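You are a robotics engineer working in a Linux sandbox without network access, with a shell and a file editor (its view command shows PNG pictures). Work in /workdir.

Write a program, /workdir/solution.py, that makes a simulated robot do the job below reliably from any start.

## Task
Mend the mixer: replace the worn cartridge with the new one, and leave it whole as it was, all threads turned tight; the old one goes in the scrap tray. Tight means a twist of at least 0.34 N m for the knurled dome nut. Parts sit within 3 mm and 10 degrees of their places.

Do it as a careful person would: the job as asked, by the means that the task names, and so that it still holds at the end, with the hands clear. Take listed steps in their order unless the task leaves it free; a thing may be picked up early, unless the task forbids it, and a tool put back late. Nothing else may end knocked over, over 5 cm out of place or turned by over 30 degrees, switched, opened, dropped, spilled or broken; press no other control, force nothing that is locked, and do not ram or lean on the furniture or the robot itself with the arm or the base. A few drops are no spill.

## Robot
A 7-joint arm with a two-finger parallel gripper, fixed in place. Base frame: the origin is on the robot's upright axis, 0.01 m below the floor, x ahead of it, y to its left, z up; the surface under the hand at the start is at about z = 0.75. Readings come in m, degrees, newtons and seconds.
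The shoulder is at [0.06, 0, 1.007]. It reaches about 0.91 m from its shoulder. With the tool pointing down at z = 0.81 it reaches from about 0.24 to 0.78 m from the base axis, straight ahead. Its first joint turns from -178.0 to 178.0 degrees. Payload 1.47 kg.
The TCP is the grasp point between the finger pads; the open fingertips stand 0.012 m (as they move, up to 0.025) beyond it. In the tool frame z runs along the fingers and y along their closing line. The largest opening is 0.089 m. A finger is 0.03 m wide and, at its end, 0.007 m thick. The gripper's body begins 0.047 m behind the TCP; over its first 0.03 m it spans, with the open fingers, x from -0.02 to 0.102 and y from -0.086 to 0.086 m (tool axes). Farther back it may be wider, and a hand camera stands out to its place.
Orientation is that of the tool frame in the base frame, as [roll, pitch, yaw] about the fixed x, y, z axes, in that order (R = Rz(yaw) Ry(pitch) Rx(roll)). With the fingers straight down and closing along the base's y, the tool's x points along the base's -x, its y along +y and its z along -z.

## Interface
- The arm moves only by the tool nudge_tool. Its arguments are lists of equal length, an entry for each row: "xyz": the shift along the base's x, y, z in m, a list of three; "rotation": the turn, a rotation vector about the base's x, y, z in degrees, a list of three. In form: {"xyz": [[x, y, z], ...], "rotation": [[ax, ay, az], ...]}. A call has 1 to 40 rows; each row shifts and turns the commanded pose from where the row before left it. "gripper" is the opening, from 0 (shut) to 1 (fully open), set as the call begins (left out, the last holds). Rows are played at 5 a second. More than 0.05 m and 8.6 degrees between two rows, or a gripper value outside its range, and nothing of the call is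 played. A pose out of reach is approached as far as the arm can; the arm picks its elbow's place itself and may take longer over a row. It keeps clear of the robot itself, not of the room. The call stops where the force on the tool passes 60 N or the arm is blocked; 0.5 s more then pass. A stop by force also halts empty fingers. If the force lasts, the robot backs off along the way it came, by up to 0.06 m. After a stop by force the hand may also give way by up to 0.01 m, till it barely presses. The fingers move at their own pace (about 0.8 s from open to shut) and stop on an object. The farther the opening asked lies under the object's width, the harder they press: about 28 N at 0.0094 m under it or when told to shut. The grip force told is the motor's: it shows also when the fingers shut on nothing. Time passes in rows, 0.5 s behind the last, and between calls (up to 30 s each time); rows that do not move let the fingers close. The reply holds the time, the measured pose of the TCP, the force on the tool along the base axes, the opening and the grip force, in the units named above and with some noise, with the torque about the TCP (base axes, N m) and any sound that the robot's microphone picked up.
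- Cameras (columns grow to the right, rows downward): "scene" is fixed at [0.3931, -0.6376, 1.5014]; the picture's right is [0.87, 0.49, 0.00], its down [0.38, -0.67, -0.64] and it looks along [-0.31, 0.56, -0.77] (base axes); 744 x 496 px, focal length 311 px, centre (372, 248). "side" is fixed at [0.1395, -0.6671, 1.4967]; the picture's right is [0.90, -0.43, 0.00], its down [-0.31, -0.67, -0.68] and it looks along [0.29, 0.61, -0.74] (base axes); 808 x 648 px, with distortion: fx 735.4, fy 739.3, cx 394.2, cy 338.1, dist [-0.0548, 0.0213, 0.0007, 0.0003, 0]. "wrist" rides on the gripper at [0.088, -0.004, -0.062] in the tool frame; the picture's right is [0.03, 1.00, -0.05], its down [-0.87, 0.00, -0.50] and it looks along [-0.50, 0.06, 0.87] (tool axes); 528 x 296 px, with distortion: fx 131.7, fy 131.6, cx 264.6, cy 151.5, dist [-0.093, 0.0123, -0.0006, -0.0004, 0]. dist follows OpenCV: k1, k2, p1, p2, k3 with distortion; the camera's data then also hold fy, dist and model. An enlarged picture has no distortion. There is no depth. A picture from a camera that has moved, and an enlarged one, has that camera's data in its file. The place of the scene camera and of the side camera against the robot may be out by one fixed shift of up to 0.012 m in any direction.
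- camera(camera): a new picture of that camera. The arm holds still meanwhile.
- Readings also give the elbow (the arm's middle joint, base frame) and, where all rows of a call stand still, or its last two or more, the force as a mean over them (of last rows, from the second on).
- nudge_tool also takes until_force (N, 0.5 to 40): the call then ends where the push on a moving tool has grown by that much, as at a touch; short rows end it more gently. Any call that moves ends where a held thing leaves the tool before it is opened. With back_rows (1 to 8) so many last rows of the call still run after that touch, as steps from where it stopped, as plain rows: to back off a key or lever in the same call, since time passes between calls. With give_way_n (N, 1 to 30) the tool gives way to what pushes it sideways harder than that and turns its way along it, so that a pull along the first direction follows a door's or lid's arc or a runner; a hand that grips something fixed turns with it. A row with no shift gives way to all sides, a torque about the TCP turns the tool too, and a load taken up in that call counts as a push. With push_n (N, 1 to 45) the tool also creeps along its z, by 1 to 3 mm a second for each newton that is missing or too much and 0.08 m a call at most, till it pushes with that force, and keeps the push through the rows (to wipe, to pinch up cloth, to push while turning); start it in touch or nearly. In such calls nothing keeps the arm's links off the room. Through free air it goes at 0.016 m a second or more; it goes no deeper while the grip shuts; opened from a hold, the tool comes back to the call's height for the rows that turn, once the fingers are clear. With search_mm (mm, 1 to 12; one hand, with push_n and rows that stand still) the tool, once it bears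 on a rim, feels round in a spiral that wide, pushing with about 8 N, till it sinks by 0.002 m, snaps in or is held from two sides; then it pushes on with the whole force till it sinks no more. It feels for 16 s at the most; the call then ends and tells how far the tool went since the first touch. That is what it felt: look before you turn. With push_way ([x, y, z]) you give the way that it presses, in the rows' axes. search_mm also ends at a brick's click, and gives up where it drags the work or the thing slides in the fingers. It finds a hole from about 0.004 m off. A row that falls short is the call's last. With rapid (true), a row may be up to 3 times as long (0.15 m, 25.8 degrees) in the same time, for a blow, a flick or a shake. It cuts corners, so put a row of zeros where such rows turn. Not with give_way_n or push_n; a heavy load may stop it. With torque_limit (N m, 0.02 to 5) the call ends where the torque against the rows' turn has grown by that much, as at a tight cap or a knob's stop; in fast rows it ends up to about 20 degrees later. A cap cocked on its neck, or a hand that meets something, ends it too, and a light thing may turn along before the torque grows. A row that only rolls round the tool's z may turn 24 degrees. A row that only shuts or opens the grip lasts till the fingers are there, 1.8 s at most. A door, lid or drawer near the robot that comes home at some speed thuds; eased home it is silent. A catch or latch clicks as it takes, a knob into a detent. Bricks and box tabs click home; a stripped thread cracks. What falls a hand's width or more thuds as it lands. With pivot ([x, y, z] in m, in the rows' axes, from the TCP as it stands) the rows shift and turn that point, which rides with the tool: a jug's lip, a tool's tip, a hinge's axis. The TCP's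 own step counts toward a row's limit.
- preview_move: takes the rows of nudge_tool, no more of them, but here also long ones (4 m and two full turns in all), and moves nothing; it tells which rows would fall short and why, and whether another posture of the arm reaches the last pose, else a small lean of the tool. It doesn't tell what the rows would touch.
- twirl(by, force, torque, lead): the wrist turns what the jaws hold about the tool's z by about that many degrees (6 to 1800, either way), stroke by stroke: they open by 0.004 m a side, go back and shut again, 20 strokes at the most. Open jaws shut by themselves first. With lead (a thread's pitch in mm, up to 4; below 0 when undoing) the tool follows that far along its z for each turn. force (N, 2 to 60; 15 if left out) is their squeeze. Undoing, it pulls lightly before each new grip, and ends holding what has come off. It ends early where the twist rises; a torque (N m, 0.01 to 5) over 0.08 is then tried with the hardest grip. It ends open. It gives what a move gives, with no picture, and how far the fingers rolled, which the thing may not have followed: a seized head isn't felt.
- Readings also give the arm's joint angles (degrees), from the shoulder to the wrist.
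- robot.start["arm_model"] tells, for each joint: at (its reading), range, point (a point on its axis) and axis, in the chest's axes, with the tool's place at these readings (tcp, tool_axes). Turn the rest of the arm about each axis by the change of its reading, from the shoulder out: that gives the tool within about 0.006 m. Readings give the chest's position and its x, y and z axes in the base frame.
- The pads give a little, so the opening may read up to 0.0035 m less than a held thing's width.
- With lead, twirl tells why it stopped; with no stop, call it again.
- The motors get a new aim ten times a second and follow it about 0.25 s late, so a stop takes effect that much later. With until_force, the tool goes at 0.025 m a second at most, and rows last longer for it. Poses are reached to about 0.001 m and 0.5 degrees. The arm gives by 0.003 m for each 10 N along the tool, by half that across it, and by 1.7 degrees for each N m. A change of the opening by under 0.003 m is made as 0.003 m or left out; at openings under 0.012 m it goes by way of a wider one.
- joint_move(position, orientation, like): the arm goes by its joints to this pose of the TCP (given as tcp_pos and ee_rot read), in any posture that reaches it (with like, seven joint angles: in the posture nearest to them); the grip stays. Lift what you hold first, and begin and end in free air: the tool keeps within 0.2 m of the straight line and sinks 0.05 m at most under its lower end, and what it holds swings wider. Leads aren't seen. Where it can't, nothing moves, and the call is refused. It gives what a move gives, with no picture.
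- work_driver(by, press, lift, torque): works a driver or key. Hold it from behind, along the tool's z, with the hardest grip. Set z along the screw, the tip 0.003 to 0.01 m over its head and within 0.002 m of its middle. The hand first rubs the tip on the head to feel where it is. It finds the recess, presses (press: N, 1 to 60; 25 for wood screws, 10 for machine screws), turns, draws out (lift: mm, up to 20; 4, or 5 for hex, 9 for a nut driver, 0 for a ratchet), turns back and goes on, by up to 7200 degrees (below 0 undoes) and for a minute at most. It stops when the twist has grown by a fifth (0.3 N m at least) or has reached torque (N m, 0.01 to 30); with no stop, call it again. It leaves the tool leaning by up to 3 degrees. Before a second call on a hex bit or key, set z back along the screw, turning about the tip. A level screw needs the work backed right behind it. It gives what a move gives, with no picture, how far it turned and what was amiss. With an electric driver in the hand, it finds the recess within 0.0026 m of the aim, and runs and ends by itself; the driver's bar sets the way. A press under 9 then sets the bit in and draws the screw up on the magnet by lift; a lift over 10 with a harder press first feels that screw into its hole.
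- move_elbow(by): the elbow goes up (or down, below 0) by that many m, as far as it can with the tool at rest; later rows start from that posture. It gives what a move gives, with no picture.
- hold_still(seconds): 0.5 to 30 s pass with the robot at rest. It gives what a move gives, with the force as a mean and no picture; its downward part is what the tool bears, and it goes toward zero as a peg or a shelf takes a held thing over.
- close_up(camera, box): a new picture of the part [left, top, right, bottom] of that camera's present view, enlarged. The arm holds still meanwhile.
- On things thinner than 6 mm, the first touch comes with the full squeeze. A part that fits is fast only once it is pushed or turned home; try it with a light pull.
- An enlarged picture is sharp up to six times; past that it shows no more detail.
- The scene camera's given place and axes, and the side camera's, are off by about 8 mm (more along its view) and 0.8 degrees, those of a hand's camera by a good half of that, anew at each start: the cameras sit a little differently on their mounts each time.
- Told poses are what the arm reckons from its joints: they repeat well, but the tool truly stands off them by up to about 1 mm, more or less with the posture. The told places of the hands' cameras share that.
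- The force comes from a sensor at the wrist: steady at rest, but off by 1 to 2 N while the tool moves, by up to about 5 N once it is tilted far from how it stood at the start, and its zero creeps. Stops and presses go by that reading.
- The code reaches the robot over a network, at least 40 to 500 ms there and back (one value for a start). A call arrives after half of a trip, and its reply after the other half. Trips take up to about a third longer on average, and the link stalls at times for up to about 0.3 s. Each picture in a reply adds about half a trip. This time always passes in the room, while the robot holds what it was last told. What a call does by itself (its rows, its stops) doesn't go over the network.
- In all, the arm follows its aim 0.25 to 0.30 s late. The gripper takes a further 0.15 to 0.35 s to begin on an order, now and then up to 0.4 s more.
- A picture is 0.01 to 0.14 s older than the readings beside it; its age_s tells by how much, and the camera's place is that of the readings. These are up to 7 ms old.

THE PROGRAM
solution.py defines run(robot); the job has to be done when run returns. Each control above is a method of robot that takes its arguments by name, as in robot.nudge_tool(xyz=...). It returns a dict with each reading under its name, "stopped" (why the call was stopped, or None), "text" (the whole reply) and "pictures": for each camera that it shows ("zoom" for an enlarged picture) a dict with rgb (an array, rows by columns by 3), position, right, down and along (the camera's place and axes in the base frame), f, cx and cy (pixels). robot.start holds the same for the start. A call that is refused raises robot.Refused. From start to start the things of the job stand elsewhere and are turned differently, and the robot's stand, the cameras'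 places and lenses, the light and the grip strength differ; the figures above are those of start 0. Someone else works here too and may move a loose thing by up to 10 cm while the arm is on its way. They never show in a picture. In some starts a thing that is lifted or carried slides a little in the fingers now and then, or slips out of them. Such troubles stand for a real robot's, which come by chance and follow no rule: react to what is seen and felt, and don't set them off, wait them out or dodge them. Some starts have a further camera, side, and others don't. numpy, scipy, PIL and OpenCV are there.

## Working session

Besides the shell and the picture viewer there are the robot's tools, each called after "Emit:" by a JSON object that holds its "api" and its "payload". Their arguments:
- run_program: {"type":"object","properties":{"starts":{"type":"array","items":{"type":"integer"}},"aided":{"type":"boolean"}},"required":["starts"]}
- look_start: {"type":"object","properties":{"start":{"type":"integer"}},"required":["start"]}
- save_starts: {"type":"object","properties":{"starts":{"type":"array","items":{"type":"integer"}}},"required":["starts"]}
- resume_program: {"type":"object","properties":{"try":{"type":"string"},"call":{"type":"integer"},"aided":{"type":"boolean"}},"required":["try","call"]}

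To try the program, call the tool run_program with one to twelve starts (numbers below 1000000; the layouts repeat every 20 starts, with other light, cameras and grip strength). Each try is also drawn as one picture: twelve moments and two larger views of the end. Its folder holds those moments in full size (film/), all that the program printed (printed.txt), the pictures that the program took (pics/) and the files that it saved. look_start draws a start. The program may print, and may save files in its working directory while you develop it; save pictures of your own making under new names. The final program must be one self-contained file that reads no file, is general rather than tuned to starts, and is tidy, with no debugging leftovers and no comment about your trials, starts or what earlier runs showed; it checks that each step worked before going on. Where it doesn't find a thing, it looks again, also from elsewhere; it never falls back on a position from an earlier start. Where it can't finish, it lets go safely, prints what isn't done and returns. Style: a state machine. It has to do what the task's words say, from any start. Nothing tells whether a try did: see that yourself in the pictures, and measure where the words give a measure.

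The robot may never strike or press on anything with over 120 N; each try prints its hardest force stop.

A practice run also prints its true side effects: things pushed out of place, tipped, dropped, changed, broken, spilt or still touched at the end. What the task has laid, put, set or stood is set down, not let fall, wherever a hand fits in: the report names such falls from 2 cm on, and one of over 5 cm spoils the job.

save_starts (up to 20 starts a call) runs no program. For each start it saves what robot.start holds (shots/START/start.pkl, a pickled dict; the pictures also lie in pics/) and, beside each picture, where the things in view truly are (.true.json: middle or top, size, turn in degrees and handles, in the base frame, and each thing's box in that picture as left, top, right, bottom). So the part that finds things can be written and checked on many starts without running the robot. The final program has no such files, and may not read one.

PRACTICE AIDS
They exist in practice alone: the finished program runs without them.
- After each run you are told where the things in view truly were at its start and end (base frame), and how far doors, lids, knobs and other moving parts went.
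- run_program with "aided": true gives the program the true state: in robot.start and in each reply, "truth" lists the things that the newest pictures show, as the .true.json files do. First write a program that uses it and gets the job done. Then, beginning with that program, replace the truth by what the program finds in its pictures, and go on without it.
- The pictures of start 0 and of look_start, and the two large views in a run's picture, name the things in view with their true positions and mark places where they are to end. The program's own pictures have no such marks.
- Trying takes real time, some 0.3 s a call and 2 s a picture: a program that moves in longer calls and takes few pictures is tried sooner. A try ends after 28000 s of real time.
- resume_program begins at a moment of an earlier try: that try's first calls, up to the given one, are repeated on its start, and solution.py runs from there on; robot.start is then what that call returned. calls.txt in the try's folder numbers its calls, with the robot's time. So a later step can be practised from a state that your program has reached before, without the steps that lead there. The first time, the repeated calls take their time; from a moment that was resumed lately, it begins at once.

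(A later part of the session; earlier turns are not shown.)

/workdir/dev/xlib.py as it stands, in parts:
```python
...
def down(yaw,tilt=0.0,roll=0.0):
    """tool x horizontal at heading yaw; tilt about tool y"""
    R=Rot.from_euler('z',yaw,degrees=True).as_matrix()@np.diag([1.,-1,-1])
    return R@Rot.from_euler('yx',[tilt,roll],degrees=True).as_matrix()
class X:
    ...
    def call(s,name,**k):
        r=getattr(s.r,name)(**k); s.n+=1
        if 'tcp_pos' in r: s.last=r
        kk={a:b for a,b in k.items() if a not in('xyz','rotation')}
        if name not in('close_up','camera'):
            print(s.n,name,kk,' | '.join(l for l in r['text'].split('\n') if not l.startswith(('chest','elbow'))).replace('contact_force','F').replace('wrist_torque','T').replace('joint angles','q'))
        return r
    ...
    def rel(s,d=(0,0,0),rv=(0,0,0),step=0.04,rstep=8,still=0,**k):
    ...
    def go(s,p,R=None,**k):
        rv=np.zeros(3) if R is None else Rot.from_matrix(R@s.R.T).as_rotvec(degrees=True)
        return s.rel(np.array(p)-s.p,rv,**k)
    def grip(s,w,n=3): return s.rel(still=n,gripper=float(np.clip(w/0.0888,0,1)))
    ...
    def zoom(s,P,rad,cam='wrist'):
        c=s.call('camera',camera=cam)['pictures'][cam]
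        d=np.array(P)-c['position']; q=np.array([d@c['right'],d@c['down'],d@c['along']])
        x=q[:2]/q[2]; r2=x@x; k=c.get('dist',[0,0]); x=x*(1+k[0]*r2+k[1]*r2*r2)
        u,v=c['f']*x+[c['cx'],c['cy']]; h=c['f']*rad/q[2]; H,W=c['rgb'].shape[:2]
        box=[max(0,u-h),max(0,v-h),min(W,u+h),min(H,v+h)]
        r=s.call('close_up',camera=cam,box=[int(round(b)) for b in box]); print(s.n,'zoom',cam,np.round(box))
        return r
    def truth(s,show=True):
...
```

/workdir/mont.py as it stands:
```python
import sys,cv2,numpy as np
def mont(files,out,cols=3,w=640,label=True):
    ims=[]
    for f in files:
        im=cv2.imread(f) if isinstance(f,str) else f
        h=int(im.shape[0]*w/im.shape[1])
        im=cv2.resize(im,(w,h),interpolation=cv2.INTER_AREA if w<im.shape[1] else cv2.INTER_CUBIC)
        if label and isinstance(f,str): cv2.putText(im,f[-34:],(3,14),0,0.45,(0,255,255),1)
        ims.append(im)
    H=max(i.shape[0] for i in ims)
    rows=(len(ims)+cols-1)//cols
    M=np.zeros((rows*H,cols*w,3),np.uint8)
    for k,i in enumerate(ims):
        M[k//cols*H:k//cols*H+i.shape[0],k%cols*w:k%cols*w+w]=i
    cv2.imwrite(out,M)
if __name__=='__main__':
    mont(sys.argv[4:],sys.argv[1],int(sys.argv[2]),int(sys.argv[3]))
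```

```bash
cd /workdir; cat > pr.sh <<'E'
#!/bin/bash
sed -e 's/ | joints allow[^|]*//; s/ | q: [^|]*//; s/nudge_tool/n/; s/tcp_pos: //; s/ee_rot: //; s/finger_gap/g/; s/grip_force/gf/; s/| F: [^|]*| mean force/| Fm/; s/; the commanded pose now lies on the row.s line, as far along as the tool got//; s/the force on the tool changed by as much as was asked/TOUCH/; s/, /,/g' "$1/printed.txt"
E
chmod +x pr.sh; ./pr.sh runs/003_start0 | grep -v name | head -32;  python3 mont.py v/a.png 3 500 runs/003_start0/pics/*zoom*.png
```

```text
1 joint_move {'position': [0.427,-0.059,1.0],'orientation': [180.0,0.0,4.000000000000005],'like': [-9.132894111623193,0,0,100,0,80,-13.132894111623187]} t: 3.5 | [0.4277,-0.0586,0.9996] | [179.8,0.1,4.0] | F: [-0.1,-0.2,-0.1] | T: [0.03,-0.03,-0.01] | g: 0.0888 | gf: 0.1
2 n {'gripper': 0.75} t: 5.0 | [0.4261,-0.0596,0.9267] | [-179.9,-0.1,4.0] | F: [-0.1,-0.1,-0.2] | T: [0.02,-0.02,-0.01] | g: 0.0667 | gf: 0.1
4 zoom wrist [222. 135. 302. 215.]
5 n {} t: 6.4 | [0.4273,-0.0591,0.8875] | [-179.9,-0.1,4.0] | F: [-0.1,-0.2,0.2] | T: [0.03,-0.02,-0.01] | g: 0.0667 | gf: 0.0
7 zoom wrist [214. 150. 313. 249.]
8 n {'gripper': 0.0} t: 9.1 | [0.4271,-0.059,0.8874] | [-179.9,-0.1,4.0] | Fm: [-0.17,-0.14,0.41] | T: [0.0,-0.01,-0.01] | g: 0.0405 | gf: 28.1
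10 zoom wrist [214. 150. 313. 249.]
12 zoom side [347. 228. 444. 325.]
13 n {} t: 10.7 | [0.4271,-0.059,0.8874] | [-179.9,0.0,4.0] | Fm: [1.59,-0.48,-4.84] | T: [0.04,-0.04,-0.01] | g: 0.0405 | gf: 27.3
14 n {} t: 11.9 | [0.4274,-0.0591,0.8911] | [-179.9,-0.1,4.0] | Fm: [0.17,-0.14,-0.77] | T: [0.03,0.03,-0.01] | g: 0.0405 | gf: 28.0| heard: pop
15 n {} t: 13.1 | [0.4271,-0.0591,0.8936] | [-179.9,-0.1,4.0] | Fm: [0.51,-0.16,-1.15] | T: [0.03,0.06,-0.01] | g: 0.0405 | gf: 27.7
16 n {} t: 14.3 | [0.4271,-0.0586,0.8951] | [-179.9,-0.1,4.0] | Fm: [0.18,-0.14,-0.58] | T: [0.0,0.01,-0.01] | g: 0.0405 | gf: 27.8
17 n {} t: 15.4 | [0.4272,-0.0587,0.8979] | [-179.9,-0.1,4.0] | Fm: [-0.09,-0.1,-0.98] | T: [0.02,-0.04,-0.01] | g: 0.0405 | gf: 27.6
18 n {} t: 16.6 | [0.4269,-0.0586,0.8994] | [-179.9,-0.1,4.0] | Fm: [-0.1,-0.02,-1.06] | T: [0.01,-0.01,0.0] | g: 0.0405 | gf: 27.2
19 n {} t: 17.8 | [0.427,-0.0587,0.9012] | [-179.9,-0.1,4.0] | Fm: [-0.21,-0.09,-1.09] | T: [0.03,-0.04,0.0] | g: 0.0405 | gf: 27.6
20 n {} t: 19.0 | [0.427,-0.0586,0.904] | [-179.9,-0.1,4.0] | Fm: [-0.02,0.12,-1.04] | T: [-0.02,-0.02,-0.01] | g: 0.0405 | gf: 27.4
21 n {} t: 20.2 | [0.427,-0.0587,0.9056] | [-179.9,-0.1,4.0] | Fm: [-0.17,-0.08,-1.05] | T: [0.03,-0.05,-0.01] | g: 0.0405 | gf: 27.7
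22 n {} t: 21.4 | [0.4269,-0.0587,0.9082] | [-179.9,-0.1,4.0] | Fm: [-0.06,-0.1,-1.0] | T: [0.04,-0.01,-0.01] | g: 0.0405 | gf: 27.8
23 n {} t: 22.6 | [0.4271,-0.0588,0.9099] | [-179.9,-0.1,4.0] | Fm: [-0.05,-0.11,-1.01] | T: [0.03,-0.03,0.0] | g: 0.0405 | gf: 27.5
24 n {} t: 23.8 | [0.427,-0.0585,0.9114] | [-179.9,-0.1,4.0] | Fm: [0.25,-0.07,-0.77] | T: [0.02,0.0,-0.01] | g: 0.0405 | gf: 27.1
25 n {} t: 25.0 | [0.4271,-0.0586,0.914] | [-179.9,-0.1,4.0] | Fm: [-0.21,-0.11,-0.54] | T: [0.04,-0.04,-0.01] | g: 0.0405 | gf: 27.5
26 n {} t: 26.2 | [0.4271,-0.0587,0.9156] | [-179.9,-0.1,4.0] | Fm: [-0.12,-0.21,-0.95] | T: [0.05,-0.03,0.0] | g: 0.0405 | gf: 27.7
27 n {} t: 27.0 | [0.4272,-0.0588,0.9553] | [-179.8,0.0,4.0] | F: [0.0,-0.4,-0.7] | T: [0.06,0.0,-0.01] | g: 0.0405 | gf: 27.7
29 zoom side [338. 207. 453. 322.]
31 zoom wrist [231. 122. 291. 182.]
35 n {} t: 29.8 | [0.4274,-0.2187,0.9557] | [-179.8,-0.1,4.0] | F: [-0.3,0.0,-0.9] | T: [0.01,-0.06,-0.01] | g: 0.0405 | gf: 27.4
36 n {} t: 32.4 | [0.4277,-0.219,0.7956] | [-179.8,-0.1,4.1] | Fm: [0.1,-0.09,-1.02] | T: [0.02,-0.02,-0.01] | g: 0.0405 | gf: 27.9
37 n {'until_force': 3} t: 34.2 | [0.4271,-0.2184,0.7737] | [-179.8,-0.1,4.0] | F: [-0.6,0.3,1.1] | T: [-0.02,-0.01,-0.01] | g: 0.0405 | gf: 27.3| stopped in row 1: TOUCH
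39 zoom side [394. 362. 509. 478.]
43 n {'gripper': 0.7319819819819819} t: 36.7 | [0.4271,-0.2184,0.7736] | [-179.8,0.0,4.0] | Fm: [-0.19,0.12,0.27] | T: [-0.01,-0.02,0.0] | g: 0.0651 | gf: 0.1
44 n {} t: 37.7 | [0.4265,-0.2186,0.834] | [-179.9,-0.1,4.1] | F: [-0.2,-0.1,-0.4] | T: [0.01,-0.02,0.0] | g: 0.0651 | gf: 0.0
46 zoom side [393. 362. 509. 478.]
```

View /workdir/v/a.png

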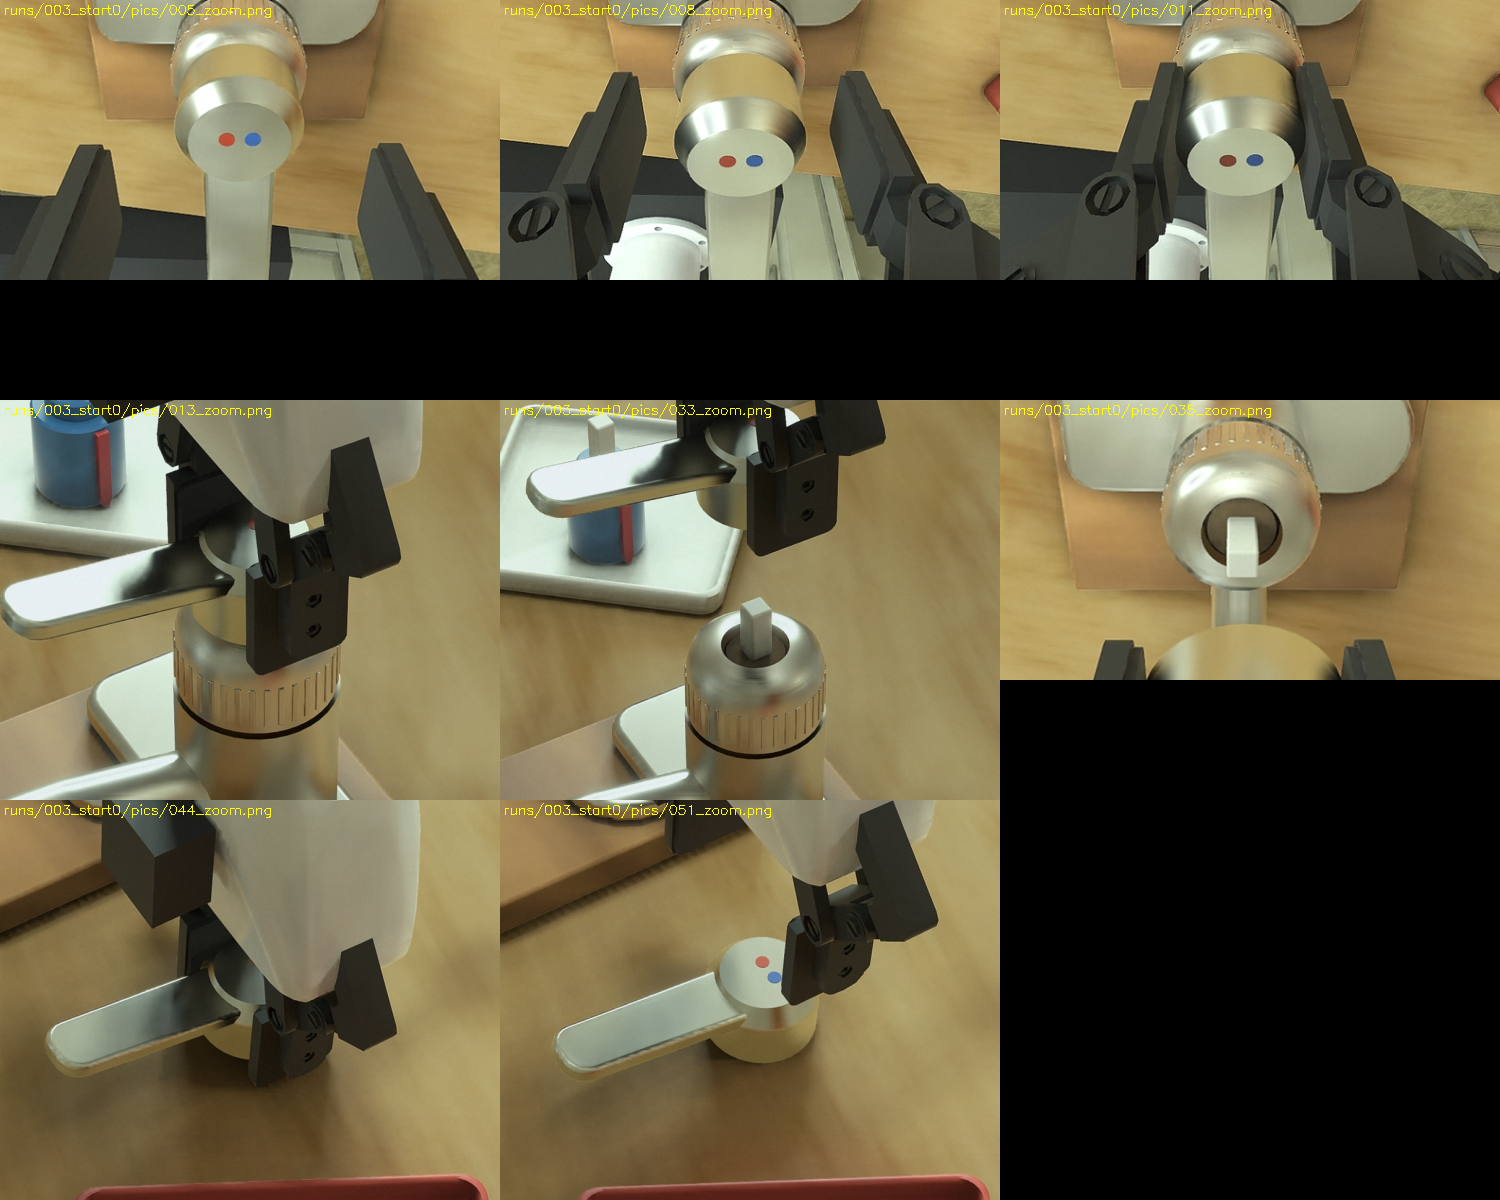

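```bash
cd /workdir; cat > dev/e2.py <<'E'
def run(robot):
    x=X(robot); c=np.array([0.427,-0.059,0]); R=down(4); Z=np.array([0,0,1.])
    x.go([0.50,-0.20,0.84],R)
    for w in (0.0888,0.07,0.05,0.034,0.01):
        x.go([0.50,-0.20,0.785],R,gripper=w/0.0888,still=3)
        x.rel([0,0,-0.03],step=0.002,until_force=3)
        x.call('hold_still',seconds=0.5)
        x.rel([0,0,0.02])
    x.go([0.47,-0.20,0.94],R,gripper=0.8)
    x.go(c+Z*0.94,R)
    x.go(c+Z*0.858,R,step=0.02,still=2)
    x.go(c+Z*0.858,R,step=0.02,still=2)
    x.zoom(c+Z*0.85,0.04)
    x.grip(0)
    x.zoom(c+Z*0.85,0.06,'side')
    for i in range(4): x.rel(rv=[0,0,5],still=2)
    x.truth()
    x.call('twirl',by=-1500,force=20,lead=-2)
    x.truth()
    x.zoom(c+Z*0.85,0.06,'side')
    x.rel([0,0,0.05],until_force=6)
    x.zoom(c+Z*0.85,0.06,'side')
    x.zoom(x.p,0.04)
    x.truth()
E
cat dev/xlib.py dev/e2.py > solution.py
```

```text
(no output)
```

Emit:
{"api": "resume_program", "payload": {"try": "003_start0", "call": 44, "aided": true}}

```text
start 0: the program ran to its end; ended at 154 s after 51 calls; force stops 0; side effects: fct nut is still touched; picture: runs/004_start0/film.png
truly, at the start (base frame, m): mixer body middle [0.395, -0.061, 0.795], turned -86.0 degrees; new cartridge middle [0.449, 0.137, 0.787], turned 7.0 degrees; knurled dome nut middle [0.427, -0.059, 0.849], turned -109.0 degrees; mixer lever middle [0.395, -0.061, 0.884], turned -86.0 degrees; fct scrap top [0.37, -0.351, 0.754], turned -113.0 degrees; white spares tray middle [0.46, 0.155, 0.756], turned -126.0 degrees; mixer leaflet middle [0.711, -0.19, 0.878], turned -97.0 degrees
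truly, at the end (base frame, m): mixer body middle [0.395, -0.061, 0.795], turned -86.0 degrees; new cartridge middle [0.449, 0.137, 0.787], turned 7.0 degrees; knurled dome nut middle [0.427, -0.058, 0.907], turned 31.0 degrees; mixer lever middle [0.398, -0.22, 0.767], turned -86.0 degrees; worn cartridge middle [0.426, -0.059, 0.85], turned -86.0 degrees; fct scrap top [0.37, -0.351, 0.754], turned -113.0 degrees; white spares tray middle [0.46, 0.155, 0.756], turned -126.0 degrees; mixer leaflet middle [0.711, -0.19, 0.878], turned -97.0 degrees; scrap tray middle [0.37, -0.351, 0.761], turned -113.0 degrees; green t-shirt middle [0.666, 0.28, 0.785], its own corners (two of the hem, then the upper outer ends) [[0.587, 0.295, 0.753], [0.665, 0.303, 0.751], [0.671, 0.18, 0.751], [0.616, 0.359, 0.752]], the middle of its top edge [0.752, 0.216, 0.751], 17% lying open
8, -0.22, 0.767], 'size': [0.041, 0.104, 0.035], 'yaw': -86.0, 'tilt': 0, 'foot_top_z': [0.75, 0.784]}
    {'name': 'worn cartridge', 'centre': [0.426, -0.059, 0.85], 'size': [0.034, 0.036, 0.066], 'yaw': -86.0, 'tilt': 0, 'foot_top_z': [0.817, 0.883]}
38 twirl {'by': -1500, 'force': 20, 'lead': -2} t: 150.0 | tcp_pos: [0.427, -0.0584, 0.8674] | ee_rot: [-179.8, -0.2, 143.9] | F: [0.0, 0.1, -0.4] | T: [-0.01, -0.01, 0.0] | finger_gap: 0.0504 | grip_force: 27.9 | q: [7.1, -10.3, -16.1, 145.4, -4.2, 44.9, -149.7] | fingers rolled: -840.0 | strokes: 6 | stopped: it has come off its thread and is still held
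    {'name': 'mixer body', 'centre': [0.395, -0.061, 0.795], 'size': [0.165, 0.151, 0.09], 'yaw': -86.0, 'tilt': 0, 'foot_top_z': [0.75, 0.84]}
    {'name': 'new cartridge', 'centre': [0.449, 0.137, 0.787], 'size': [0.034, 0.036, 0.066], 'yaw': 7.0, 'tilt': 0, 'foot_top_z': [0.754, 0.82]}
    {'name': 'knurled dome nut', 'centre': [0.427, -0.059, 0.858], 'size': [0.051, 0.051, 0.031], 'yaw': 31.0, 'tilt': 0, 'foot_top_z': [0.842, 0.873]}
    {'name': 'mixer lever', 'centre': [0.398, -0.22, 0.767], 'size': [0.041, 0.104, 0.035], 'yaw': -86.0, 'tilt': 0, 'foot_top_z': [0.75, 0.784]}
    {'name': 'worn cartridge', 'centre': [0.426, -0.059, 0.85], 'size': [0.034, 0.036, 0.066], 'yaw': -86.0, 'tilt': 0, 'foot_top_z': [0.817, 0.883]}
43 zoom side [348. 244. 443. 339.]
44 nudge_tool {'until_force': 6} t: 153.1 | tcp_pos: [0.4271, -0.058, 0.9171] | ee_rot: [-179.7, -0.2, 143.9] | F: [0.0, 0.0, -0.6] | T: [0.0, 0.0, -0.01] | finger_gap: 0.0504 | grip_force: 28.1 | q: [7.0, -15.6, -15.3, 141.2, -5.2, 54.4, -148.7] | joints allow a turn about the tool's z of: [360.0, -30.0]
46 zoom side [348. 244. 443. 339.]
48 zoom wrist [210. 157. 319. 265.]
    {'name': 'mixer body', 'centre': [0.395, -0.061, 0.795], 'size': [0.165, 0.151, 0.09], 'yaw': -86.0, 'tilt': 0, 'foot_top_z': [0.75, 0.84]}
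    {'name': 'new cartridge', 'centre': [0.449, 0.137, 0.787], 'size': [0.034, 0.036, 0.066], 'yaw': 7.0, 'tilt': 0, 'foot_top_z': [0.754, 0.82]}
    {'name': 'knurled dome nut', 'centre': [0.427, -0.058, 0.907], 'size': [0.051, 0.051, 0.031], 'yaw': 31.0, 'tilt': 0, 'foot_top_z': [0.892, 0.923]}
    {'name': 'mixer lever', 'centre': [0.398, -0.22, 0.767], 'size': [0.041, 0.104, 0.035], 'yaw': -86.0, 'tilt': 0, 'foot_top_z': [0.75, 0.784]}
    {'name': 'worn cartridge', 'centre': [0.426, -0.059, 0.85], 'size': [0.034, 0.036, 0.066], 'yaw': -86.0, 'tilt': 0, 'foot_top_z': [0.817, 0.883]}
```

```bash
cd /workdir; ./pr.sh runs/004_start0 | grep -v name | egrep 'hold|^2[4-9]|^3[0-9]' | cut -c1-200; grep nut runs/004_start0/printed.txt | head -1; cat > dev/e3.py <<'E'
def run(robot):
    x=X(robot); c=np.array([0.427,-0.059,0]); R=down(4); Z=np.array([0,0,1.])
    x.go(c+Z*0.94,R)
    x.go([0.51,0.05,0.94],R)
    x.go([0.51,0.05,0.79],R,still=2)
    x.rel([0,0,-0.03],step=0.002,until_force=3)
    x.grip(0.07)
    x.go([0.51,0.05,0.84],R)
    x.zoom([0.51,0.05,0.77],0.04)
    x.go([0.51,0.05,0.94],R)
    x.go(c+Z*0.93,R,gripper=0.5)
    x.zoom(c+Z*0.86,0.04)
    x.zoom(c+Z*0.85,0.04,'side')
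    x.go(c+Z*0.889,R,step=0.02,still=2)
    x.grip(0)
    x.zoom(c+Z*0.86,0.04)
    for i in range(5): x.rel([0,0,0.002],still=2)
    x.rel([0,0,0.05],until_force=20)
    x.call('hold_still',seconds=0.5)
    x.zoom(c+Z*0.85,0.05,'side')
    x.zoom(c+Z*0.86,0.05)
    x.go([0.37,-0.351,0.95],R)
    x.go([0.37,-0.351,0.84],R,still=2)
    x.rel([0,0,-0.03],step=0.002,until_force=3)
    x.grip(0.04)
    x.go([0.37,-0.351,0.94],R)
    x.go(c+Z*0.94,R,gripper=1)
    x.go(c+Z*0.89,R)
    x.zoom(c+Z*0.84,0.03)
    x.go(c+Z*0.89-[0.06,0,0],R)
    x.zoom(c+Z*0.84,0.03)
    x.zoom(c+Z*0.84,0.03,'side')
    x.truth(False)
E
cat dev/xlib.py dev/e3.py > solution.py; tail -3 runs/004_start0/calls.txt
```

```text
4 hold_still {'seconds': 0.5} t: 44.6 | [0.4994,-0.2004,0.7617] | [179.9,0.1,4.0] | Fm: [-0.02,-0.18,0.36] | T: [0.01,0.02,0.0] | g: 0.0888 | gf: 0.0
8 hold_still {'seconds': 0.5} t: 50.7 | [0.5003,-0.2003,0.7681] | [179.9,0.1,4.0] | Fm: [-0.19,0.08,0.38] | T: [0.0,-0.01,0.0] | g: 0.0699 | gf: 0.5
12 hold_still {'seconds': 0.5} t: 56.4 | [0.5004,-0.201,0.7723] | [-179.9,-0.3,4.0] | Fm: [0.02,-0.45,0.11] | T: [0.08,0.01,0.0] | g: 0.0499 | gf: 0.0
16 hold_still {'seconds': 0.5} t: 62.2 | [0.5004,-0.2005,0.774] | [179.9,0.1,4.0] | Fm: [0.17,-0.07,0.13] | T: [0.02,0.0,-0.01] | g: 0.034 | gf: 0.1
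20 hold_still {'seconds': 0.5} t: 67.7 | [0.5008,-0.1995,0.7744] | [-179.7,0.3,4.0] | Fm: [-0.58,-0.2,0.24] | T: [0.06,-0.08,-0.01] | g: 0.0099 | gf: 0.0
24 n {} t: 74.2 | [0.4266,-0.0589,0.8577] | [179.8,-0.2,4.0] | Fm: [-0.08,-0.18,-0.12] | T: [0.01,-0.05,0.0] | g: 0.0715 | gf: 0.0
25 n {} t: 75.5 | [0.4271,-0.0594,0.8581] | [-179.7,0.0,4.0] | Fm: [-0.31,-0.23,-0.28] | T: [0.04,-0.07,0.0] | g: 0.0715 | gf: 0.1
27 zoom wrist [213. 152. 314. 254.]
28 n {'gripper': 0.0} t: 77.5 | [0.427,-0.0591,0.8582] | [-179.7,0.0,4.0] | Fm: [-0.26,0.13,0.1] | T: [-0.02,0.0,0.0] | g: 0.0504 | gf: 27.6
30 zoom side [348. 244. 443. 339.]
31 n {} t: 78.9 | [0.427,-0.0591,0.8582] | [-179.6,0.0,9.1] | Fm: [-0.21,-0.1,0.58] | T: [0.11,0.01,0.02] | g: 0.0504 | gf: 27.9
32 n {} t: 80.1 | [0.427,-0.0591,0.8582] | [-179.5,0.0,13.6] | Fm: [-0.05,-0.65,0.15] | T: [0.0,0.01,0.02] | g: 0.0504 | gf: 27.9
33 n {} t: 81.3 | [0.4271,-0.0592,0.858] | [-179.6,-0.1,18.6] | Fm: [0.24,-0.94,0.73] | T: [0.29,0.1,-0.03] | g: 0.0504 | gf: 27.8
34 n {} t: 82.5 | [0.4271,-0.0592,0.858] | [-179.5,-0.1,23.6] | Fm: [0.24,-0.7,-0.06] | T: [0.28,0.09,-0.02] | g: 0.0504 | gf: 27.1
38 twirl {'by': -1500,'force': 20,'lead': -2} t: 150.0 | [0.427,-0.0584,0.8674] | [-179.8,-0.2,143.9] | F: [0.0,0.1,-0.4] | T: [-0.01,-0.01,0.0] | g: 0.0504 | gf: 27.9| fingers rolled: -840.0 | stroke
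    {'name': 'knurled dome nut', 'centre': [0.427, -0.059, 0.85], 'size': [0.051, 0.051, 0.031], 'yaw': -89.0, 'tilt': 0, 'foot_top_z': [0.834, 0.865]}
93 153.5 s camera
94 153.6 s camera
95 153.7 s camera
```

Emit:
{"api": "resume_program", "payload": {"try": "004_start0", "call": 88, "aided": true}}

```text
start 0: the program ran to its end; ended at 199 s after 46 calls; force stops 0; side effects: none; picture: runs/005_start0/film.png
truly, at the start (base frame, m): mixer body middle [0.395, -0.061, 0.795], turned -86.0 degrees; new cartridge middle [0.449, 0.137, 0.787], turned 7.0 degrees; knurled dome nut middle [0.427, -0.059, 0.849], turned -109.0 degrees; mixer lever middle [0.395, -0.061, 0.884], turned -86.0 degrees; fct scrap top [0.37, -0.351, 0.754], turned -113.0 degrees; white spares tray middle [0.46, 0.155, 0.756], turned -126.0 degrees; mixer leaflet middle [0.711, -0.19, 0.878], turned -97.0 degrees
truly, at the end (base frame, m): mixer body middle [0.395, -0.061, 0.795], turned -86.0 degrees; new cartridge middle [0.449, 0.137, 0.787], turned 7.0 degrees; knurled dome nut middle [0.509, 0.05, 0.765], turned -109.0 degrees; mixer lever middle [0.398, -0.22, 0.767], turned -86.0 degrees; worn cartridge middle [0.37, -0.35, 0.787], turned -86.0 degrees; fct scrap top [0.37, -0.351, 0.754], turned -113.0 degrees; white spares tray middle [0.46, 0.155, 0.756], turned -126.0 degrees; scrap tray middle [0.37, -0.351, 0.762], turned -113.0 degrees; mixer leaflet middle [0.711, -0.19, 0.878], turned -97.0 degrees
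 118.8, 0.5, 60.3, -53.0] | joints allow a turn about the tool's z of: [220.0, -120.0]
31 nudge_tool {} t: 187.6 | tcp_pos: [0.3705, -0.3499, 0.8396] | ee_rot: [-180.0, -0.1, 3.9] | F: [-0.4, -0.4, -0.4] | mean force: [-0.07, -0.62, -0.89] | T: [0.06, -0.06, 0.0] | finger_gap: 0.0087 | grip_force: 27.6 | q: [-25.6, 10.9, -23.2, 127.3, 6.5, 42.7, -57.1] | joints allow a turn about the tool's z of: [270.0, -120.0]
32 nudge_tool {'until_force': 3} t: 190.1 | tcp_pos: [0.3705, -0.3503, 0.8263] | ee_rot: [-179.9, -0.1, 3.9] | F: [0.1, 0.1, 0.3] | T: [0.03, -0.01, 0.01] | finger_gap: 0.0087 | grip_force: 27.8 | q: [-25.9, 12.6, -22.8, 127.8, 7.7, 40.7, -58.0] | joints allow a turn about the tool's z of: [270.0, -120.0] | stopped in row 10: the force on the tool changed by as much as was asked; the commanded pose now lies on the row's line, as far along as the tool got
33 nudge_tool {'gripper': 0.45045045045045046} t: 192.1 | tcp_pos: [0.3704, -0.3503, 0.8263] | ee_rot: [-179.9, -0.1, 3.9] | F: [0.1, 0.0, -0.1] | mean force: [0.09, 0.05, -0.08] | T: [0.01, 0.0, 0.01] | finger_gap: 0.0396 | grip_force: 0.0 | q: [-25.9, 12.6, -22.8, 127.8, 7.7, 40.7, -58.0] | joints allow a turn about the tool's z of: [270.0, -120.0]
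34 nudge_tool {} t: 193.4 | tcp_pos: [0.3701, -0.3504, 0.9405] | ee_rot: [-180.0, -0.1, 3.9] | F: [0.2, -0.3, 0.0] | T: [0.05, 0.01, 0.0] | finger_gap: 0.0396 | grip_force: 0.0 | q: [-24.6, 1.3, -24.1, 120.1, 0.8, 58.6, -53.0] | joints allow a turn about the tool's z of: [220.0, -120.0]
35 nudge_tool {'gripper': 1} t: 196.4 | tcp_pos: [0.4265, -0.0598, 0.9392] | ee_rot: [-180.0, 0.2, 4.0] | F: [0.2, -0.2, -0.1] | T: [0.04, 0.03, 0.0] | finger_gap: 0.0888 | grip_force: 0.0 | q: [-8.3, -16.9, -0.9, 139.0, -0.4, 58.1, -12.9] | joints allow a turn about the tool's z of: [240.0, -170.0]
36 nudge_tool {} t: 197.4 | tcp_pos: [0.4273, -0.06, 0.8894] | ee_rot: [-180.0, 0.3, 4.0] | F: [0.5, -0.5, -0.1] | T: [0.08, 0.07, 0.0] | finger_gap: 0.0888 | grip_force: 0.0 | q: [-8.2, -12.3, -1.0, 143.6, -0.4, 49.0, -12.9] | joints allow a turn about the tool's z of: [190.0, -170.0]
38 zoom wrist [233. 142. 290. 199.]
39 nudge_tool {} t: 198.6 | tcp_pos: [0.3665, -0.0587, 0.8899] | ee_rot: [-179.8, -0.4, 4.0] | F: [0.1, -0.2, 0.4] | T: [0.05, 0.04, 0.0] | finger_gap: 0.0888 | grip_force: 0.0 | q: [-8.9, -25.5, -2.0, 154.9, -0.8, 50.2, -14.3] | joints allow a turn about the tool's z of: [240.0, -210.0]
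41 zoom wrist [233.  78. 304. 149.]
43 zoom side [372. 274. 419. 321.]
```

```bash
cd /workdir; ./pr.sh runs/005_start0 | grep -v name | cut -c1-220; python3 mont.py v/a.png 3 528 runs/005_start0/pics/*zoom*.png
```

```text
1 n {} t: 157.3 | [0.4268,-0.0603,0.9408] | [-179.9,-0.1,4.3] | F: [0.5,-0.1,-0.4] | T: [0.02,0.07,0.0] | g: 0.0504 | gf: 28.1
2 n {} t: 158.8 | [0.5097,0.0504,0.9399] | [-179.9,0.2,4.2] | F: [-0.1,-0.4,-0.3] | T: [0.06,-0.03,0.01] | g: 0.0504 | gf: 27.6
3 n {} t: 160.7 | [0.5104,0.0499,0.7896] | [179.6,0.0,3.7] | Fm: [0.39,-0.31,-0.67] | T: [0.04,-0.01,0.0] | g: 0.0504 | gf: 27.9
4 n {'until_force': 3} t: 163.2 | [0.5101,0.0498,0.7745] | [179.6,0.0,3.7] | F: [-0.1,-0.1,0.2] | T: [0.02,0.01,0.0] | g: 0.0504 | gf: 27.3| stopped in row 10: TOUCH
5 n {'gripper': 0.7882882882882883} t: 165.2 | [0.5101,0.0498,0.7745] | [179.6,0.0,3.7] | Fm: [0.11,0.02,-0.22] | T: [0.01,0.01,0.0] | g: 0.0704 | gf: 0.1
6 n {} t: 166.2 | [0.5096,0.0501,0.8396] | [-179.7,-0.3,4.2] | F: [-0.2,-0.4,-0.2] | T: [0.05,-0.03,0.01] | g: 0.0704 | gf: 0.1
8 zoom wrist [228. 127. 295. 194.]
9 n {} t: 167.5 | [0.5098,0.0499,0.9405] | [-179.9,0.1,3.7] | F: [0.4,0.1,-0.3] | T: [-0.01,0.06,0.01] | g: 0.0704 | gf: 0.1
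10 n {'gripper': 0.5} t: 169.7 | [0.4281,-0.0587,0.93] | [-180.0,0.1,3.9] | F: [0.0,0.1,0.1] | T: [-0.02,-0.01,0.0] | g: 0.0444 | gf: 0.0
12 zoom wrist [228. 128. 295. 194.]
14 zoom side [364. 260. 427. 323.]
15 n {} t: 171.7 | [0.4269,-0.0583,0.8893] | [179.6,0.0,4.4] | Fm: [0.34,-0.24,-0.29] | T: [0.04,0.03,0.01] | g: 0.0444 | gf: 0.0
16 n {'gripper': 0.0} t: 173.7 | [0.4269,-0.0583,0.8894] | [179.6,0.0,4.4] | Fm: [0.1,-0.2,-0.14] | T: [0.06,0.01,0.0] | g: 0.0087 | gf: 27.4
18 zoom wrist [220. 141. 306. 227.]
19 n {} t: 175.0 | [0.4264,-0.0581,0.8898] | [179.6,0.0,4.4] | Fm: [0.77,-0.35,-3.82] | T: [0.04,-0.01,0.01] | g: 0.0087 | gf: 28.0
20 n {} t: 176.2 | [0.4264,-0.0582,0.8918] | [179.6,0.0,4.4] | Fm: [0.18,-0.05,-4.14] | T: [-0.02,0.06,0.0] | g: 0.0087 | gf: 27.7
21 n {} t: 177.4 | [0.4263,-0.0582,0.8947] | [179.6,0.0,4.4] | Fm: [0.47,-0.14,-4.4] | T: [0.01,0.04,0.0] | g: 0.0087 | gf: 28.0
22 n {} t: 178.6 | [0.4262,-0.0584,0.8963] | [179.6,0.0,4.4] | Fm: [0.1,0.16,-4.29] | T: [-0.05,-0.01,-0.01] | g: 0.0087 | gf: 28.3
23 n {} t: 179.8 | [0.4263,-0.0584,0.8991] | [179.6,0.0,4.4] | Fm: [-0.18,-0.31,-2.83] | T: [0.05,-0.04,0.01] | g: 0.0087 | gf: 28.1
24 n {'until_force': 20} t: 182.4 | [0.4267,-0.0583,0.9491] | [179.6,0.0,4.4] | F: [0.1,-0.2,-0.7] | T: [0.03,0.01,0.01] | g: 0.0087 | gf: 27.6
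25 hold_still {'seconds': 0.5} t: 183.5 | [0.4267,-0.0583,0.9489] | [179.6,0.0,4.4] | Fm: [0.05,-0.15,-0.52] | T: [0.02,-0.01,0.0] | g: 0.0087 | gf: 28.3
27 zoom side [356. 252. 435. 331.]
29 zoom wrist [223. 114. 299. 190.]
30 n {} t: 186.0 | [0.3695,-0.3523,0.9503] | [-180.0,-0.1,3.9] | F: [-0.3,-0.2,-0.3] | T: [0.03,-0.05,0.0] | g: 0.0087 | gf: 28.2
31 n {} t: 187.6 | [0.3705,-0.3499,0.8396] | [-180.0,-0.1,3.9] | Fm: [-0.07,-0.62,-0.89] | T: [0.06,-0.06,0.0] | g: 0.0087 | gf: 27.6
32 n {'until_force': 3} t: 190.1 | [0.3705,-0.3503,0.8263] | [-179.9,-0.1,3.9] | F: [0.1,0.1,0.3] | T: [0.03,-0.01,0.01] | g: 0.0087 | gf: 27.8| stopped in row 10: TOUCH
33 n {'gripper': 0.45045045045045046} t: 192.1 | [0.3704,-0.3503,0.8263] | [-179.9,-0.1,3.9] | Fm: [0.09,0.05,-0.08] | T: [0.01,0.0,0.01] | g: 0.0396 | gf: 0.0
34 n {} t: 193.4 | [0.3701,-0.3504,0.9405] | [-180.0,-0.1,3.9] | F: [0.2,-0.3,0.0] | T: [0.05,0.01,0.0] | g: 0.0396 | gf: 0.0
35 n {'gripper': 1} t: 196.4 | [0.4265,-0.0598,0.9392] | [-180.0,0.2,4.0] | F: [0.2,-0.2,-0.1] | T: [0.04,0.03,0.0] | g: 0.0888 | gf: 0.0
36 n {} t: 197.4 | [0.4273,-0.06,0.8894] | [-180.0,0.3,4.0] | F: [0.5,-0.5,-0.1] | T: [0.08,0.07,0.0] | g: 0.0888 | gf: 0.0
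38 zoom wrist [233. 142. 290. 199.]
39 n {} t: 198.6 | [0.3665,-0.0587,0.8899] | [-179.8,-0.4,4.0] | F: [0.1,-0.2,0.4] | T: [0.05,0.04,0.0] | g: 0.0888 | gf: 0.0
41 zoom wrist [233.  78. 304. 149.]
43 zoom side [372. 274. 419. 321.]
```

View /workdir/v/a.png

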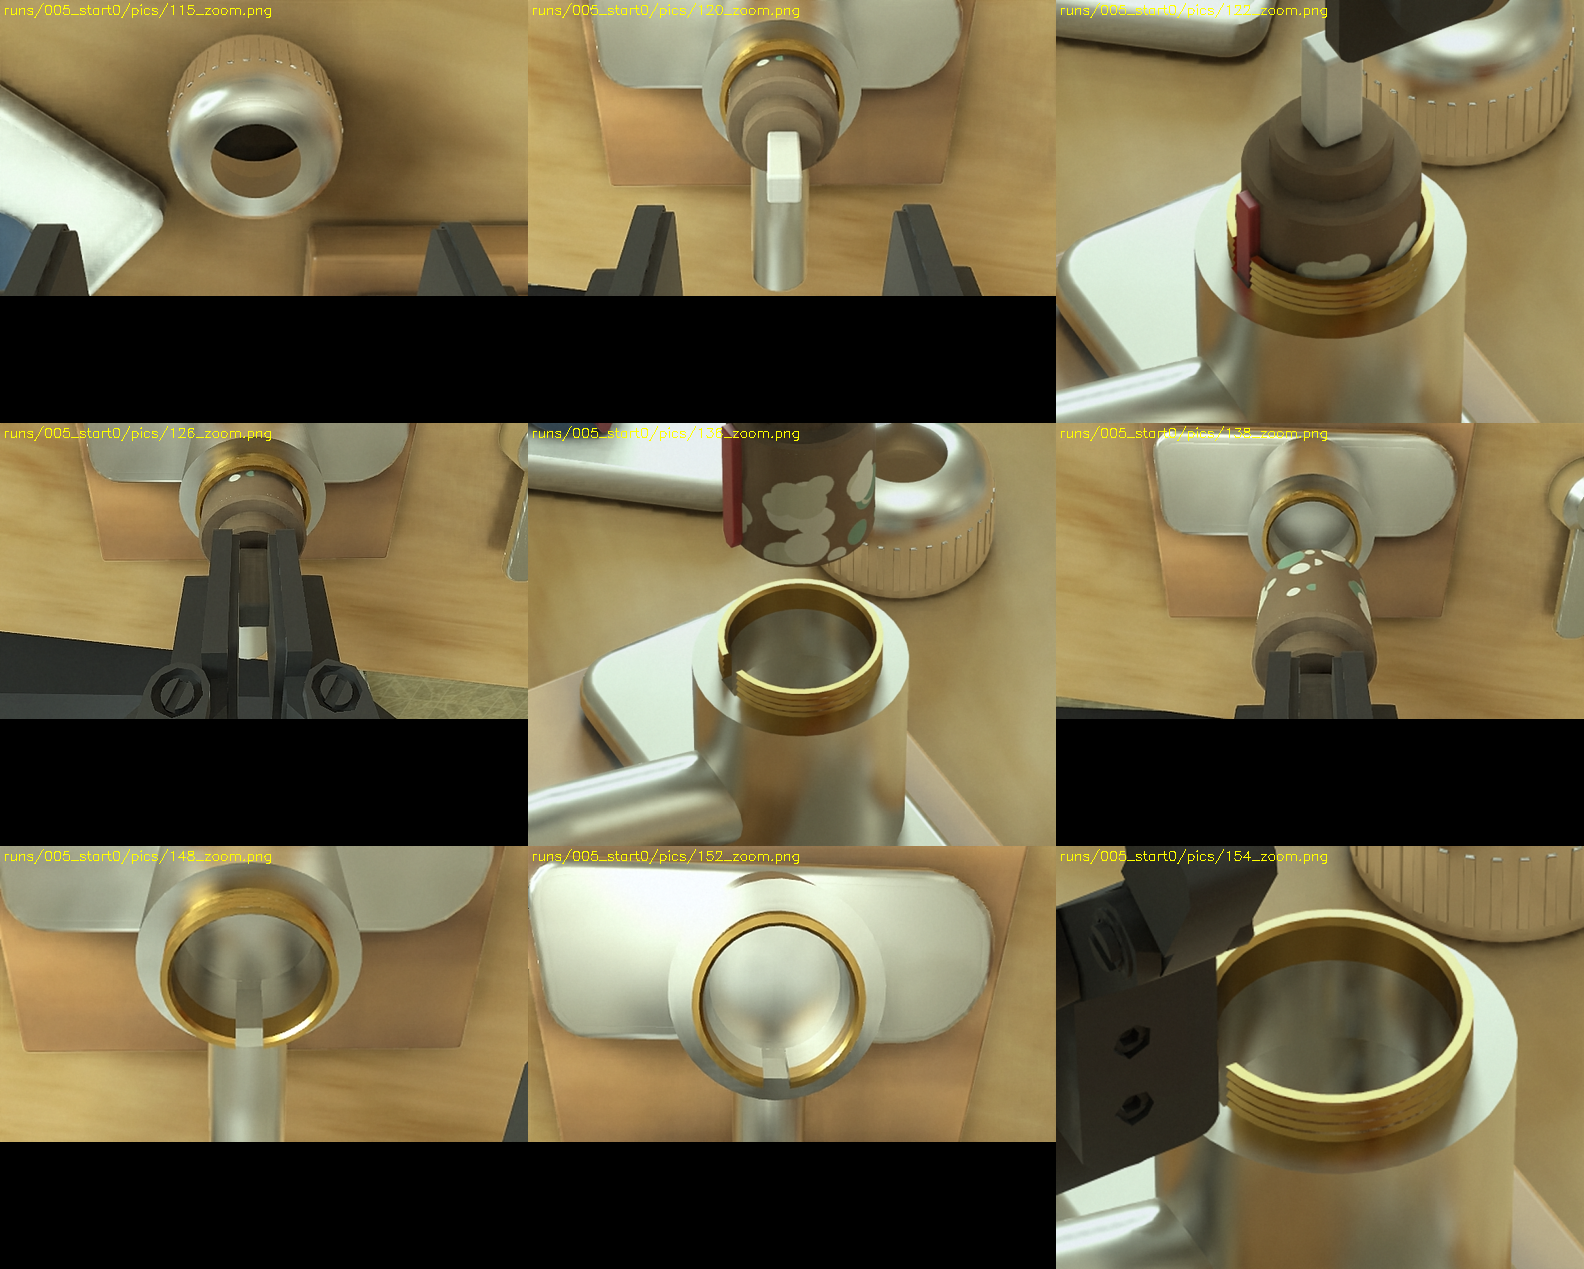

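```bash
cd /workdir; cat > dev/e4.py <<'E'
def run(robot):
    x=X(robot); c=np.array([0.4266,-0.0586,0]); R=down(4); Z=np.array([0,0,1.]); n=np.array([0.4492,0.138,0])
    x.go(c+Z*0.95,R,gripper=0.45)
    x.go(n+Z*0.95,down(97))
    x.go(n+Z*0.86,down(97))
    x.go(n+Z*0.826,down(97),step=0.01,still=2)
    x.grip(0)
    x.go(n+Z*0.95,down(97))
    x.go(c+Z*0.95,R)
    x.zoom(x.p-Z*0.04,0.04)
    x.truth()
    for off in ([0.002,0,0],[0,0.002,0],[0.001,0,0],[0,-0.001,0],[-0.001,0,0]):
        x.go(c+off+Z*0.918,R,step=0.01,still=2)
        x.rel([0,0,-0.013],step=0.002,until_force=4)
        x.call('hold_still',seconds=0.5)
        x.go(c+off+Z*0.918,R,step=0.01)
    for dy in (8,4):
        x.go(c+Z*0.918,down(4+dy),step=0.01,still=2)
        x.rel([0,0,-0.013],step=0.002,until_force=4)
        x.call('hold_still',seconds=0.5)
        x.go(c+Z*0.918,step=0.01)
    x.go(c+Z*0.918,R,step=0.01,still=2)
    x.rel([0,0,-0.014],step=0.002,until_force=4)
    for i in range(11): x.rel([0,0,-0.002],still=2)
    x.truth()
    x.grip(0.04)
    x.go(c+Z*0.95,R)
    m=np.array([0.5097,0.05,0])
    x.go(m+Z*0.95,R,gripper=0.8)
    x.go(m+Z*0.80,R)
    x.go(m+Z*0.7745,R,step=0.01,still=2)
    x.grip(0)
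    x.go(m+Z*0.95,R)
    x.go(c+Z*0.95,R)
    x.zoom(x.p-Z*0.01,0.04)
    x.go(c+Z*0.89,R,step=0.01,still=2)
    x.rel([0,0,-0.035],step=0.002,until_force=4)
    x.truth()
    x.call('twirl',by=1500,force=20,lead=2,torque=0.5)
    x.truth()
E
cat dev/xlib.py dev/e4.py > solution.py; tail -12 runs/005_start0/calls.txt
```

```text
123 196.4 s nudge_tool
124 197.4 s nudge_tool
125 197.4 s camera
126 197.5 s close_up
127 198.6 s nudge_tool
128 198.6 s camera
129 198.7 s close_up
130 198.8 s camera
131 198.9 s close_up
132 199.0 s camera
133 199.1 s camera
134 199.1 s camera
```

Emit:
{"api": "resume_program", "payload": {"try": "005_start0", "call": 124, "aided": true}}

```text
start 0: the program ran to its end; ended at 355 s after 75 calls; force stops 0; side effects: the hand isn't clear of fct nut; picture: runs/006_start0/film.png
truly, at the start (base frame, m): mixer body middle [0.395, -0.061, 0.795], turned -86.0 degrees; new cartridge middle [0.449, 0.137, 0.787], turned 7.0 degrees; knurled dome nut middle [0.427, -0.059, 0.849], turned -109.0 degrees; mixer lever middle [0.395, -0.061, 0.884], turned -86.0 degrees; fct scrap top [0.37, -0.351, 0.754], turned -113.0 degrees; white spares tray middle [0.46, 0.155, 0.756], turned -126.0 degrees; mixer leaflet middle [0.711, -0.19, 0.878], turned -97.0 degrees
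truly, at the end (base frame, m): mixer body middle [0.395, -0.061, 0.795], turned -86.0 degrees; new cartridge middle [0.426, -0.058, 0.85], turned -86.0 degrees; knurled dome nut middle [0.427, -0.058, 0.848], turned -99.0 degrees; mixer lever middle [0.398, -0.22, 0.767], turned -86.0 degrees; worn cartridge middle [0.37, -0.35, 0.787], turned -86.0 degrees; fct scrap top [0.37, -0.351, 0.754], turned -113.0 degrees; white spares tray middle [0.46, 0.155, 0.756], turned -126.0 degrees; mixer leaflet middle [0.711, -0.19, 0.878], turned -97.0 degrees; scrap tray middle [0.37, -0.351, 0.762], turned -113.0 degrees; green t-shirt middle [0.666, 0.28, 0.785], its own corners (two of the hem, then the upper outer ends) [[0.587, 0.295, 0.753], [0.665, 0.303, 0.751], [0.671, 0.18, 0.751], [0.616, 0.359, 0.752]], the middle of its top edge [0.752, 0.216, 0.751], 17% lying open
an force: [-0.01, -0.41, -0.62] | T: [0.04, -0.05, 0.01] | finger_gap: 0.0504 | grip_force: 27.3 | q: [-6.4, -12.9, -2.7, 144.2, -0.5, 48.5, -13.3] | joints allow a turn about the tool's z of: [190.0, -170.0]
68 nudge_tool {'until_force': 4} t: 287.1 | tcp_pos: [0.4274, -0.0588, 0.8625] | ee_rot: [-179.8, -0.4, 4.5] | F: [0.4, -0.9, 0.1] | T: [0.15, -0.05, 0.02] | finger_gap: 0.0504 | grip_force: 27.9 | q: [-6.4, -9.5, -2.9, 146.1, -0.3, 43.1, -13.5] | joints allow a turn about the tool's z of: [190.0, -170.0] | stopped in row 17: the force on the tool changed by as much as was asked; the commanded pose now lies on the row's line, as far along as the tool got
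    {'name': 'mixer body', 'centre': [0.395, -0.061, 0.795], 'size': [0.165, 0.151, 0.09], 'yaw': -86.0, 'tilt': 0, 'foot_top_z': [0.75, 0.84]}
    {'name': 'new cartridge', 'centre': [0.426, -0.059, 0.85], 'size': [0.034, 0.036, 0.066], 'yaw': -86.0, 'tilt': 1, 'foot_top_z': [0.817, 0.883]}
    {'name': 'knurled dome nut', 'centre': [0.427, -0.059, 0.852], 'size': [0.051, 0.051, 0.031], 'yaw': -108.0, 'tilt': 0, 'foot_top_z': [0.837, 0.868]}
    {'name': 'mixer lever', 'centre': [0.398, -0.22, 0.767], 'size': [0.041, 0.104, 0.035], 'yaw': -86.0, 'tilt': 0, 'foot_top_z': [0.75, 0.784]}
    {'name': 'worn cartridge', 'centre': [0.37, -0.35, 0.787], 'size': [0.034, 0.036, 0.066], 'yaw': -86.0, 'tilt': 0, 'foot_top_z': [0.754, 0.82]}
72 twirl {'by': 1500, 'force': 20, 'lead': 2, 'torque': 0.5} t: 355.2 | tcp_pos: [0.4265, -0.0583, 0.8582] | ee_rot: [-179.9, 0.0, -165.7] | F: [-0.3, -0.5, -0.2] | mean force: [-0.23, -0.53, -0.14] | T: [0.07, -0.06, 0.01] | finger_gap: 0.0743 | grip_force: 0.1 | q: [-19.3, -9.2, 10.4, 146.4, 2.3, 42.5, 155.0] | fingers rolled: 1070.0 | strokes: 7
    {'name': 'mixer body', 'centre': [0.395, -0.061, 0.795], 'size': [0.165, 0.151, 0.09], 'yaw': -86.0, 'tilt': 0, 'foot_top_z': [0.75, 0.84]}
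    {'name': 'new cartridge', 'centre': [0.426, -0.058, 0.85], 'size': [0.034, 0.036, 0.066], 'yaw': -86.0, 'tilt': 0, 'foot_top_z': [0.817, 0.883]}
    {'name': 'knurled dome nut', 'centre': [0.427, -0.058, 0.848], 'size': [0.051, 0.051, 0.031], 'yaw': -99.0, 'tilt': 0, 'foot_top_z': [0.833, 0.863]}
    {'name': 'mixer lever', 'centre': [0.398, -0.22, 0.767], 'size': [0.041, 0.104, 0.035], 'yaw': -86.0, 'tilt': 0, 'foot_top_z': [0.75, 0.784]}
    {'name': 'worn cartridge', 'centre': [0.37, -0.35, 0.787], 'size': [0.034, 0.036, 0.066], 'yaw': -86.0, 'tilt': 0, 'foot_top_z': [0.754, 0.82]}
```

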